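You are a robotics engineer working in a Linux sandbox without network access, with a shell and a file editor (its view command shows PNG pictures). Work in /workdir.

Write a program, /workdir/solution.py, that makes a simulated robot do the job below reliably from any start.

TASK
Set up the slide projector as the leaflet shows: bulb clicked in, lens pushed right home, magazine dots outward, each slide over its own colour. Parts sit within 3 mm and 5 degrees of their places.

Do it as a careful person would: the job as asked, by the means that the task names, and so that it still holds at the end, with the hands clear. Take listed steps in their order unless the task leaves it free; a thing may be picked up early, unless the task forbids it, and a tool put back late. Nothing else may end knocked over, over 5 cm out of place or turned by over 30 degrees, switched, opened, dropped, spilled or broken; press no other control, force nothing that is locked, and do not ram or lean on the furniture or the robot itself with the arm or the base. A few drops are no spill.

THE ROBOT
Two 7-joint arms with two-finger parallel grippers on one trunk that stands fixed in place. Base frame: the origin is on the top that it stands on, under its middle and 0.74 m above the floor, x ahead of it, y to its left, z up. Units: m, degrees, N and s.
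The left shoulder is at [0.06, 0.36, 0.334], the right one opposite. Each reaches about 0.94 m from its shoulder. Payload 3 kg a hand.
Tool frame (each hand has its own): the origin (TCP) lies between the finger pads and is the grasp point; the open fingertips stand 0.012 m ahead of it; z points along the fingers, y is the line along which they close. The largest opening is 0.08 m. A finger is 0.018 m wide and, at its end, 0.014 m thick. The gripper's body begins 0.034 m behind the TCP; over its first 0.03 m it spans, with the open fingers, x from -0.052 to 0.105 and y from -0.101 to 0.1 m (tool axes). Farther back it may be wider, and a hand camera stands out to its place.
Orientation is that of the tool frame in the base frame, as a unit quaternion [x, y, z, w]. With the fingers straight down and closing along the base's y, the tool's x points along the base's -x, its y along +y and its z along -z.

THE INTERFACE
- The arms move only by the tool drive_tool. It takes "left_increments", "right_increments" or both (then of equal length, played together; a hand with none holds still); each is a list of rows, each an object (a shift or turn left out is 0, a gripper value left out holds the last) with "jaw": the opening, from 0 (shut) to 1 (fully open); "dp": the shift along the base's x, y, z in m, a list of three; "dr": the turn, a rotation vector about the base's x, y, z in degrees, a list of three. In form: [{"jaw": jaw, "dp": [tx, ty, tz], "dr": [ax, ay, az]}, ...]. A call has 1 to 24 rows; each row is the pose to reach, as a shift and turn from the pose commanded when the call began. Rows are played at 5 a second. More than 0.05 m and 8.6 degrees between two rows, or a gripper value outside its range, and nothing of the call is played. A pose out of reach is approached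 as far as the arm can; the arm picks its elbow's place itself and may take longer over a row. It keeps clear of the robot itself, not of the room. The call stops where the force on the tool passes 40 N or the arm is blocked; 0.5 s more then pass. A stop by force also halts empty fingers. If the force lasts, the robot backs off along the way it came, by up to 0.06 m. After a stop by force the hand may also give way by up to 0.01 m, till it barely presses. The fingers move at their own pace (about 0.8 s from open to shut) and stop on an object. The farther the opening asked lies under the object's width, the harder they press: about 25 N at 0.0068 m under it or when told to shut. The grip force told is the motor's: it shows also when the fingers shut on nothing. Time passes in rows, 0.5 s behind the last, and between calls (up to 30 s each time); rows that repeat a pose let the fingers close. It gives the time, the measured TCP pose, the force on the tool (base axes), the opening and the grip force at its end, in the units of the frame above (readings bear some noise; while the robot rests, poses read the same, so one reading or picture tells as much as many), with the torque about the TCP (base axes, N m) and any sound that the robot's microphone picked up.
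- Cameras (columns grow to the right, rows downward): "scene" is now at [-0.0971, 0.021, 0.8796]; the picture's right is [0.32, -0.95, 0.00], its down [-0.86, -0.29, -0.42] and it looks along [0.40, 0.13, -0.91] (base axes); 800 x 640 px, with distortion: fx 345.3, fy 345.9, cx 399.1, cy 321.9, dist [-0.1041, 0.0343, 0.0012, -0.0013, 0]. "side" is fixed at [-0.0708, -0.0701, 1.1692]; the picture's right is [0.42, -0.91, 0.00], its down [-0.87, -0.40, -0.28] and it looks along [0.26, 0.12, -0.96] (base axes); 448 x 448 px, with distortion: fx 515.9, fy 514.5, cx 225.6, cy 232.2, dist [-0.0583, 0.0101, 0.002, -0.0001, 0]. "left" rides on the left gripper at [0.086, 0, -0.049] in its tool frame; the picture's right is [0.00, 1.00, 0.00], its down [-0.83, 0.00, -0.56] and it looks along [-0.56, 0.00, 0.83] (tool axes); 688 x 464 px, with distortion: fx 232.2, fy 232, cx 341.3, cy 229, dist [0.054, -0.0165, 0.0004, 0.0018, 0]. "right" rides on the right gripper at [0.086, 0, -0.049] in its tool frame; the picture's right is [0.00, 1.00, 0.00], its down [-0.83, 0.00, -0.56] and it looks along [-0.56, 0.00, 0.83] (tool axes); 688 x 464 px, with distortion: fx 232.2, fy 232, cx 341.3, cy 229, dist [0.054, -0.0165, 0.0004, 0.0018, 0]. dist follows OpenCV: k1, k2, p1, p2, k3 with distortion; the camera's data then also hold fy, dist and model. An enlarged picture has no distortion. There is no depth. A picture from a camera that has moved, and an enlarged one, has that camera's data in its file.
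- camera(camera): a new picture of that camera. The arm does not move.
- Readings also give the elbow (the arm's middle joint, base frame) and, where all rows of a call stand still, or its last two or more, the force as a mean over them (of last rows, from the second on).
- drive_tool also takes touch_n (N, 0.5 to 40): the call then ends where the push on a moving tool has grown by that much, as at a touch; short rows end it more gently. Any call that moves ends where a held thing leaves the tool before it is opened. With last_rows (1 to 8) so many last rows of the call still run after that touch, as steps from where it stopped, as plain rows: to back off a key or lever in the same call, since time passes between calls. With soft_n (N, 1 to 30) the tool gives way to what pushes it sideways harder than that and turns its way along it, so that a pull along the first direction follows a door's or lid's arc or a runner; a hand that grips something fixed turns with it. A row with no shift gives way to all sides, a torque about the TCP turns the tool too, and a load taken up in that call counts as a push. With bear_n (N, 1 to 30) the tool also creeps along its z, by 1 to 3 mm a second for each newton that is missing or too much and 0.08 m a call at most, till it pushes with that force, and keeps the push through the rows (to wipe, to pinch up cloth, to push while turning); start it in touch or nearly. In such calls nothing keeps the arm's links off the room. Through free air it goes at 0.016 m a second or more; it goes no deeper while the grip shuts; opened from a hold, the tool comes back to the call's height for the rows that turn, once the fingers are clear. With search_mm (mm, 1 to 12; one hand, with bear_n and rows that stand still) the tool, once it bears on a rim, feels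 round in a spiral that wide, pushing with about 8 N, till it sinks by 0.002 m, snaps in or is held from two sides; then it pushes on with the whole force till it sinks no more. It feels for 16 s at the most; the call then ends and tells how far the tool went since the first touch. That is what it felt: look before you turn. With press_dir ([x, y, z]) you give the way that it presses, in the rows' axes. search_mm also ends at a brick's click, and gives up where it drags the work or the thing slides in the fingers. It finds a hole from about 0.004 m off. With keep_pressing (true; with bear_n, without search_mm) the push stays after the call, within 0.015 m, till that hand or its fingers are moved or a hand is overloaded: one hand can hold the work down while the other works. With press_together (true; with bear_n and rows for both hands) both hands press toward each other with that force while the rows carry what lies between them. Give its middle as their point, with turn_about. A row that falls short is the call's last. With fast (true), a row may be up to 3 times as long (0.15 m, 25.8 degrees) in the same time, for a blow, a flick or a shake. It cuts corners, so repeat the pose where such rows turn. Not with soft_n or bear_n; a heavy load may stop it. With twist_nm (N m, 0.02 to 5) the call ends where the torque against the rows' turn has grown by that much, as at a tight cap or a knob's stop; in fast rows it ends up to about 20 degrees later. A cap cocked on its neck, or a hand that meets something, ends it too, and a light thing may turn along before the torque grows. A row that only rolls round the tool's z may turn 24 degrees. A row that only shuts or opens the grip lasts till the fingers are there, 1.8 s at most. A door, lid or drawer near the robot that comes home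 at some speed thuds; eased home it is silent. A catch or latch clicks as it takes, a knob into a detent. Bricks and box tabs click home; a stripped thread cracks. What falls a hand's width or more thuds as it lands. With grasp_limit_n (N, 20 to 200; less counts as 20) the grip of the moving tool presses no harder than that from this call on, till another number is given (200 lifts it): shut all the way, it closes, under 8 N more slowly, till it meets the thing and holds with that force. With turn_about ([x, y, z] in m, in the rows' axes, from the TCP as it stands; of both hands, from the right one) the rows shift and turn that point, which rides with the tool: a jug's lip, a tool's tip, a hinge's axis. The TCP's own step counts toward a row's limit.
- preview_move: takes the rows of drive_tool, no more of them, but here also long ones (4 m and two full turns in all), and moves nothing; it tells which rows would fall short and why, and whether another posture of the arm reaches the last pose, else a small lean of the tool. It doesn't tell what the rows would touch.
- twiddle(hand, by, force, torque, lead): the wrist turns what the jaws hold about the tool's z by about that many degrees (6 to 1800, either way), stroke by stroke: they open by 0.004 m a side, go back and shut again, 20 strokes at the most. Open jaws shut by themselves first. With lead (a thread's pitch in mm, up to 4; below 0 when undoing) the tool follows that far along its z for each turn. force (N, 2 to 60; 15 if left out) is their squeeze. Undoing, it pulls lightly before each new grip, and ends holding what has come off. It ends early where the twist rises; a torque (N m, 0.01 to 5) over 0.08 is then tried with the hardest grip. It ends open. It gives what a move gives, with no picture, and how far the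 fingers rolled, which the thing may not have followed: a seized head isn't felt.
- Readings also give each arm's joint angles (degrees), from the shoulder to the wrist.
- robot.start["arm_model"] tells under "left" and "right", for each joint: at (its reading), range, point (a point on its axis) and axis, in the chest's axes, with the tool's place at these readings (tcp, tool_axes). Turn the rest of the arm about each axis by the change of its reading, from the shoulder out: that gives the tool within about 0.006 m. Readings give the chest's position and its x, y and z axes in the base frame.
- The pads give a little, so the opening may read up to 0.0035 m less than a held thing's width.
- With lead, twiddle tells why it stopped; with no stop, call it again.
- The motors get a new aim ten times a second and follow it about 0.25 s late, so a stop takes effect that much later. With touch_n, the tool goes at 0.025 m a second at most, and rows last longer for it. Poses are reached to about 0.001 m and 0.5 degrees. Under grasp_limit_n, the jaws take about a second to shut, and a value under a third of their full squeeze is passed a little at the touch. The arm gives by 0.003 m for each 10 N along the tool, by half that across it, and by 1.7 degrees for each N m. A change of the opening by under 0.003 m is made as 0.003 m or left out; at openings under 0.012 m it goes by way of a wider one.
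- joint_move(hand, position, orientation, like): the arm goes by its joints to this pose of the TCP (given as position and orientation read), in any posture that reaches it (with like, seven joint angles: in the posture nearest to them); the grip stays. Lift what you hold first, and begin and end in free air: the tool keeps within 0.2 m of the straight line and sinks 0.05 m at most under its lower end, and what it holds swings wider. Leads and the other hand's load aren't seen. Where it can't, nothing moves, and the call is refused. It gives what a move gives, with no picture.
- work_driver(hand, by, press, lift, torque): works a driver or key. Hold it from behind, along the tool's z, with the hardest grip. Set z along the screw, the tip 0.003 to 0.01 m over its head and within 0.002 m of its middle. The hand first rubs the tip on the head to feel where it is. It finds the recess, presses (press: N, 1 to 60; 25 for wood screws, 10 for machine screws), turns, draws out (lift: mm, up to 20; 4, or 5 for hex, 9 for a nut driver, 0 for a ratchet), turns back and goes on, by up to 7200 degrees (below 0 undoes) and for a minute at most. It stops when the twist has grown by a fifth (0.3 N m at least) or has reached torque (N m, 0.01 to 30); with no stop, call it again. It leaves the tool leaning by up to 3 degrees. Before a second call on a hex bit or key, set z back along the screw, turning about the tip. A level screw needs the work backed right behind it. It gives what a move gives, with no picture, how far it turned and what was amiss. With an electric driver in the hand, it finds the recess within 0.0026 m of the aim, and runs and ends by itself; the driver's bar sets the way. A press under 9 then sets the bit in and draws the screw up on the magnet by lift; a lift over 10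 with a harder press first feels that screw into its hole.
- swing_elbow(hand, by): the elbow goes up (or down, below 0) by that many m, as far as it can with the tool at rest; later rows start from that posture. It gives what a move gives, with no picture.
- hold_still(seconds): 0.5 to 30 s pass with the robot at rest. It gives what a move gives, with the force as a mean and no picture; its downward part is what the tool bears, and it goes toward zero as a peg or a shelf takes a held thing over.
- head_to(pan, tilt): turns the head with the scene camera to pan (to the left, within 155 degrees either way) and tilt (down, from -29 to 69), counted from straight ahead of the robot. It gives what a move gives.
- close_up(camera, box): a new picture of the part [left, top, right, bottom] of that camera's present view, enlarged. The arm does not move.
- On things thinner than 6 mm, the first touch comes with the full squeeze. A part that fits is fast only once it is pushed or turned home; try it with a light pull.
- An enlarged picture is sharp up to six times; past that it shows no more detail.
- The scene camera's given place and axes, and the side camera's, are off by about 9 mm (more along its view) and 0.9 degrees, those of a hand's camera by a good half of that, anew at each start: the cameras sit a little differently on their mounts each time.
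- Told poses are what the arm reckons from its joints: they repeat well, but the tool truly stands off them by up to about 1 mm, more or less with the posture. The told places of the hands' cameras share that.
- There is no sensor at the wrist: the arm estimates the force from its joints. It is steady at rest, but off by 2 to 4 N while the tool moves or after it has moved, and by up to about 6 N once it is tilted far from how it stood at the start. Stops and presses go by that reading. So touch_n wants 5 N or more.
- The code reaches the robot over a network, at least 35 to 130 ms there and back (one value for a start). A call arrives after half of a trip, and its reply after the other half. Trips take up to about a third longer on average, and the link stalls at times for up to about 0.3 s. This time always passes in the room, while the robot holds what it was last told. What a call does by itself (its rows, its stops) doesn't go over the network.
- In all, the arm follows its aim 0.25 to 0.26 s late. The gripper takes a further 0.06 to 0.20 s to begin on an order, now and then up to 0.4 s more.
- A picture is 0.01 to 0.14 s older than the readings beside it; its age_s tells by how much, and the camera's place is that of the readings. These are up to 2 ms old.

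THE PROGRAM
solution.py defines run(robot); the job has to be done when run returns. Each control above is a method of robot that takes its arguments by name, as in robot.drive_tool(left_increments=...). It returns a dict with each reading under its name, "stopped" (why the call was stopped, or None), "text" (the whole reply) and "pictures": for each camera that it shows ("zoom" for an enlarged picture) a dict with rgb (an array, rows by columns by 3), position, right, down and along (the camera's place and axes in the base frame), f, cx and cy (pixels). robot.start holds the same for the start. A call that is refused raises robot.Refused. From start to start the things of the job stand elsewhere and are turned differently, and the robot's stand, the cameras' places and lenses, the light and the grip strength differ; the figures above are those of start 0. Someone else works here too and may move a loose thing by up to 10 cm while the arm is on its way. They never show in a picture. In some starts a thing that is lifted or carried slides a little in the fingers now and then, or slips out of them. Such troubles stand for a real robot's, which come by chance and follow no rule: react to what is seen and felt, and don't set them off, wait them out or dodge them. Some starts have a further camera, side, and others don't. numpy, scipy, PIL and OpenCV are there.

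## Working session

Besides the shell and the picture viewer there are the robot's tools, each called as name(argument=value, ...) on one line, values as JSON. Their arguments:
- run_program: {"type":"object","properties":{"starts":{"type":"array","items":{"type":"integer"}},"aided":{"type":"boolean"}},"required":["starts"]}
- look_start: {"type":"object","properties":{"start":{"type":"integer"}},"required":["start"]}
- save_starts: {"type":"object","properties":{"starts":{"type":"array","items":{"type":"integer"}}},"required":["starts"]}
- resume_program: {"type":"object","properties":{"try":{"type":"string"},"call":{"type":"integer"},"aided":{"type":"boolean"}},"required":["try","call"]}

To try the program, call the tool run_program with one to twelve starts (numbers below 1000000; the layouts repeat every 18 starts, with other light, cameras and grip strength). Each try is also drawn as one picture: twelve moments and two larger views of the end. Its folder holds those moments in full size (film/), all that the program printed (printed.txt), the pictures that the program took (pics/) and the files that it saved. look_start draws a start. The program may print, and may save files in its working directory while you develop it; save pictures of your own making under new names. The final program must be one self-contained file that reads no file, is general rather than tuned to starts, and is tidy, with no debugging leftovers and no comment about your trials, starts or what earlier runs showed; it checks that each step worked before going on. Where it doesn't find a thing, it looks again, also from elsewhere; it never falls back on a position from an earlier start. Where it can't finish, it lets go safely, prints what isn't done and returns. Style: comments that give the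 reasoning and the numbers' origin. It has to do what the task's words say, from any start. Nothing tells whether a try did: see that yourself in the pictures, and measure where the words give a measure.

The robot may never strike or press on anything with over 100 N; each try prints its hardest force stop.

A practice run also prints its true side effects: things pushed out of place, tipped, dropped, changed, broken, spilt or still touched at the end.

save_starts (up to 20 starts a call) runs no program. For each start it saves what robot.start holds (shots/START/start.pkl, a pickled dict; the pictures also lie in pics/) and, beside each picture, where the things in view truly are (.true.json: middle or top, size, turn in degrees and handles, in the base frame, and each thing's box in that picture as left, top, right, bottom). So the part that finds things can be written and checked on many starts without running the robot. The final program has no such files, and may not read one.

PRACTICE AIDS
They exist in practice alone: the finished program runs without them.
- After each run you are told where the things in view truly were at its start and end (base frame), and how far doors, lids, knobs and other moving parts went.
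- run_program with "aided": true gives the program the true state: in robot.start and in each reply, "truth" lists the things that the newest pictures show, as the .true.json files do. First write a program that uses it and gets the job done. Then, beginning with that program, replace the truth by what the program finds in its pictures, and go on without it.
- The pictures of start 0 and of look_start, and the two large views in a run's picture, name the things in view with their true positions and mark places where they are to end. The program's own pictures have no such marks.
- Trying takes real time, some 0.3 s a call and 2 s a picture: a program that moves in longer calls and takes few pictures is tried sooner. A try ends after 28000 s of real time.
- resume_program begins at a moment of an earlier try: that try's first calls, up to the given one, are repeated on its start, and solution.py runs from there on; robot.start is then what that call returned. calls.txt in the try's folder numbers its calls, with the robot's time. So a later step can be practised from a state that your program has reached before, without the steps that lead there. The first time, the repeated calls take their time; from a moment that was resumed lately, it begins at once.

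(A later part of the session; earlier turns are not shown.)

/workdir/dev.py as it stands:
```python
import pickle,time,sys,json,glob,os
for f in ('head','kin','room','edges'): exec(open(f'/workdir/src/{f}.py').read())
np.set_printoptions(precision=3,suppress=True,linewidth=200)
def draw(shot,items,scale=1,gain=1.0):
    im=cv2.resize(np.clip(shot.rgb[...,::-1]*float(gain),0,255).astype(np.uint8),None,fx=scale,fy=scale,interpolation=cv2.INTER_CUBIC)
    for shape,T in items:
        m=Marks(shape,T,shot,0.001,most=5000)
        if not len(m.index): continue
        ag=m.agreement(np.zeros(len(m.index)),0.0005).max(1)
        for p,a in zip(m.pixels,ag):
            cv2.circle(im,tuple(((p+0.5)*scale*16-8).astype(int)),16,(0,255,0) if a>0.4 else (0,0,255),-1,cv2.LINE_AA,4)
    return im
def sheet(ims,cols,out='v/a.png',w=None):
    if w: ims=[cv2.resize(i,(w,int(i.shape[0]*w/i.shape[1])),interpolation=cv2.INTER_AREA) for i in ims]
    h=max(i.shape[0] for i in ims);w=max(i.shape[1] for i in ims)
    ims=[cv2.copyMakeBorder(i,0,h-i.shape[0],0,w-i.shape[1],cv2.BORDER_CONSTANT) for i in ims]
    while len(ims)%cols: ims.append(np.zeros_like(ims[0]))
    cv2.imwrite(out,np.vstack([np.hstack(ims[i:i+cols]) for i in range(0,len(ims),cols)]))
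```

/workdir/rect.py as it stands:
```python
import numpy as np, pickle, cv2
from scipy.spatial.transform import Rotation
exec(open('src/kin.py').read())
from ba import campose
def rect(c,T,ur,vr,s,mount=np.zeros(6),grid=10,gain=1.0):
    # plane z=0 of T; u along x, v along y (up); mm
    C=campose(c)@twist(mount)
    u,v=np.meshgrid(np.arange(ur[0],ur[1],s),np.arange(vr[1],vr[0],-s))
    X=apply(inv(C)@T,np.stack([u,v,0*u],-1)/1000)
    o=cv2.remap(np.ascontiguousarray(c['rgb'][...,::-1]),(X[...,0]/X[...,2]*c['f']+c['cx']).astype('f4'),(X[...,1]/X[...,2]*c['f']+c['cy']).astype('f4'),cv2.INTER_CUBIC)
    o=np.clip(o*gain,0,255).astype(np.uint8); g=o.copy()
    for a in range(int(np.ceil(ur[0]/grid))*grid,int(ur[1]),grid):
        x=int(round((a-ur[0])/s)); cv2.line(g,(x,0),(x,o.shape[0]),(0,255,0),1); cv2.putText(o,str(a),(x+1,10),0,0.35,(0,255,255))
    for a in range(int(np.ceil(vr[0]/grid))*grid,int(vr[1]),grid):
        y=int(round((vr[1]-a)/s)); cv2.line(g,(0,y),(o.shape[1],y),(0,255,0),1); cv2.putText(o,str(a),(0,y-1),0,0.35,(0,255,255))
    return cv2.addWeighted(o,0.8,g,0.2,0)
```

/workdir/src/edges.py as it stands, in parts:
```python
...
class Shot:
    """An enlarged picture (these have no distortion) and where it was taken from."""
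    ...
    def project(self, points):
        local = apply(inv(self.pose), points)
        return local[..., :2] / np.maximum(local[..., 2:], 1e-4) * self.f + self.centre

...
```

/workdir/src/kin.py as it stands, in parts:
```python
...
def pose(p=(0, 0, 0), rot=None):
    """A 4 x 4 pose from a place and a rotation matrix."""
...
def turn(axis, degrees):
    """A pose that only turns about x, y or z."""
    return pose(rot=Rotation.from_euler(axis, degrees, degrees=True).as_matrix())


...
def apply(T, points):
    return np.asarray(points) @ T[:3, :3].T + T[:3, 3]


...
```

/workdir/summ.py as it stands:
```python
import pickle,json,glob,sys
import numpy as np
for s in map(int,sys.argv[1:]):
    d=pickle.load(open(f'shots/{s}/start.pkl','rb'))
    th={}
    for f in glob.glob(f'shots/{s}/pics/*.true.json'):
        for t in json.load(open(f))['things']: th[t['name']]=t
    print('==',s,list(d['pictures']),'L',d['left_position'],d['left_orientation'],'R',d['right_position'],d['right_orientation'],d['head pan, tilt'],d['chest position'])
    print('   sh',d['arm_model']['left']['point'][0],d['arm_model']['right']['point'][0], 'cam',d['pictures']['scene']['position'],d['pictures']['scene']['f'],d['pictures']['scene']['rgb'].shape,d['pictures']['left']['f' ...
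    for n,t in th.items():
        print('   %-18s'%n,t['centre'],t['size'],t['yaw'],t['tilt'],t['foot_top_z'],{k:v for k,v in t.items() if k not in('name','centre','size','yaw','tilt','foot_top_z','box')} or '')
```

View /workdir/v/a.png

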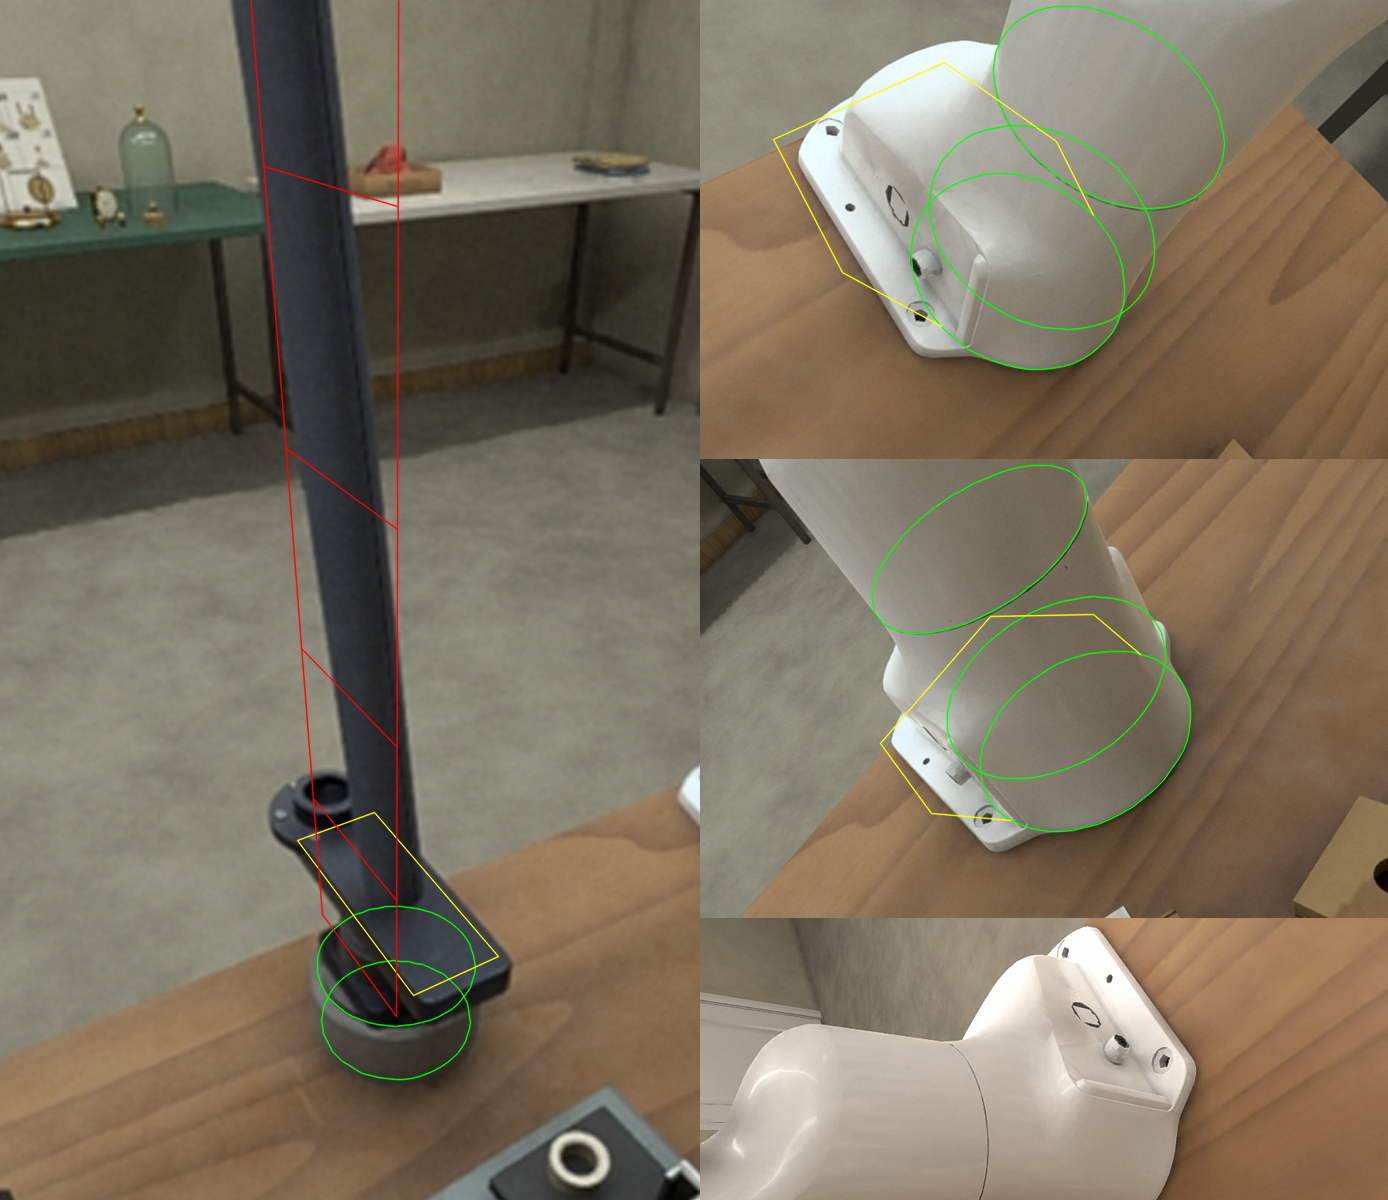

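```bash
cd /workdir && cat > t9.py <<'EOF'
from dev import *
from rect import rect
L2=pickle.load(open('runs/008_start5/survey2.pkl','rb'));L1=pickle.load(open('runs/007_start1/survey1.pkl','rb'))
mounts=pickle.load(open('mounts.pkl','rb'))
def wire(im,s,pts,col=(0,255,0),k=1):
    cv2.polylines(im,[((s.project(np.array(pts))+.5)*k).astype(np.int32)],False,col,1,cv2.LINE_AA)
ims=[]
for st in (1,5,2):
  d=pickle.load(open(f'shots/{st}/start.pkl','rb'))
  th={t['name']:t for f in glob.glob(f'shots/{st}/pics/*.true.json') for t in json.load(open(f))['things']}
  t=th['leaflet']; T=pose(t['centre'][:2]+[0])@turn('z',t['yaw'])
  for cam in('left','right','scene'):
    p=d['pictures'][cam]; K=np.array([[p['f'],0,p['cx']],[0,p.get('fy',p['f']),p['cy']],[0,0,1]])
    p=dict(p,rgb=cv2.undistort(p['rgb'],K,np.array(p.get('dist',[0]*5),float))); s=Shot(p,mounts.get((st,cam),np.eye(4))); im=s.rgb[...,::-1].copy()
    for y in(-.0965,0.0965): wire(im,s,apply(T,[(-.21,y,0),(.21,y,0)]))
    for y,c in((-0.0,(0,0,255)),(0.04,(255,0,0)),(0.08,(0,255,255))): wire(im,s,apply(T,[(-.21,-.0965,0),(-.21,y,.265),(.21,y,.265),(.21,-.0965,0)]),c)
    ims.append(im[:464,:688])
sheet(ims,3,w=660)
m=mounts[(1,'right')]; m=np.r_[m[:3,3],Rotation.from_matrix(m[:3,:3]).as_rotvec()]
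cv2.imwrite('v/b.png',np.hstack([rect(L1[23]['pic'],pose((.425,-.225,z))@turn('z',-90),(-45,45),(-35,35),0.15,m,grid=5,gain=1.3) for z in(0.004,0.016)]))
EOF
python3 t9.py; python3 summ.py 0 2 3 4 6 7 8 9 10 11 12 13 14 15 16 17| grep -E "==|lamp block|cradle" | cut -c1-90 | grep -v "==" | head -30
```

```text
   lamp block         [0.21, 0.495, 0.01] [0.06, 0.06, 0.019] -90.0 0 [0.0, 0.019] 
   lamp block         [0.26, 0.545, 0.01] [0.06, 0.06, 0.019] -90.0 0 [0.0, 0.019] 
   lens cradle        [0.425, -0.025, 0.008] [0.072, 0.044, 0.016] -90.0 0 [0.0, 0.016] 
   lamp block         [0.271, 0.46, 0.01] [0.06, 0.06, 0.019] -121.0 0 [0.0, 0.019] 
   lens cradle        [0.425, -0.425, 0.008] [0.072, 0.044, 0.016] -90.0 0 [0.0, 0.016] 
   lens cradle        [0.326, -0.143, 0.008] [0.072, 0.044, 0.016] -113.0 0 [0.0, 0.016] 
   lens cradle        [0.463, -0.011, 0.008] [0.072, 0.044, 0.016] -93.0 0 [0.0, 0.016] 
   lamp block         [0.26, 0.545, 0.01] [0.06, 0.06, 0.019] -90.0 0 [0.0, 0.019] 
   lens cradle        [0.446, -0.158, 0.008] [0.072, 0.044, 0.016] -93.0 0 [0.0, 0.016] 
   lamp block         [0.26, 0.495, 0.01] [0.06, 0.06, 0.019] -90.0 0 [0.0, 0.019] 
   lens cradle        [0.426, 0.013, 0.008] [0.072, 0.044, 0.016] -84.0 0 [0.0, 0.016] 
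   lamp block         [0.209, 0.559, 0.01] [0.06, 0.06, 0.019] -104.0 0 [0.0, 0.019] 
   lens cradle        [0.425, -0.225, 0.008] [0.072, 0.044, 0.016] -90.0 0 [0.0, 0.016] 
   lens cradle        [0.425, -0.325, 0.008] [0.072, 0.044, 0.016] -90.0 0 [0.0, 0.016] 
   lens cradle        [0.425, -0.125, 0.008] [0.072, 0.044, 0.016] -90.0 0 [0.0, 0.016] 
   lamp block         [0.26, 0.445, 0.01] [0.06, 0.06, 0.019] -90.0 0 [0.0, 0.019] 
   lens cradle        [0.374, -0.077, 0.008] [0.072, 0.044, 0.016] -90.0 0 [0.0, 0.016] 
   lamp block         [0.21, 0.495, 0.01] [0.06, 0.06, 0.019] -90.0 0 [0.0, 0.019] 
   lens cradle        [0.425, -0.225, 0.008] [0.072, 0.044, 0.016] -90.0 0 [0.0, 0.016] 
```

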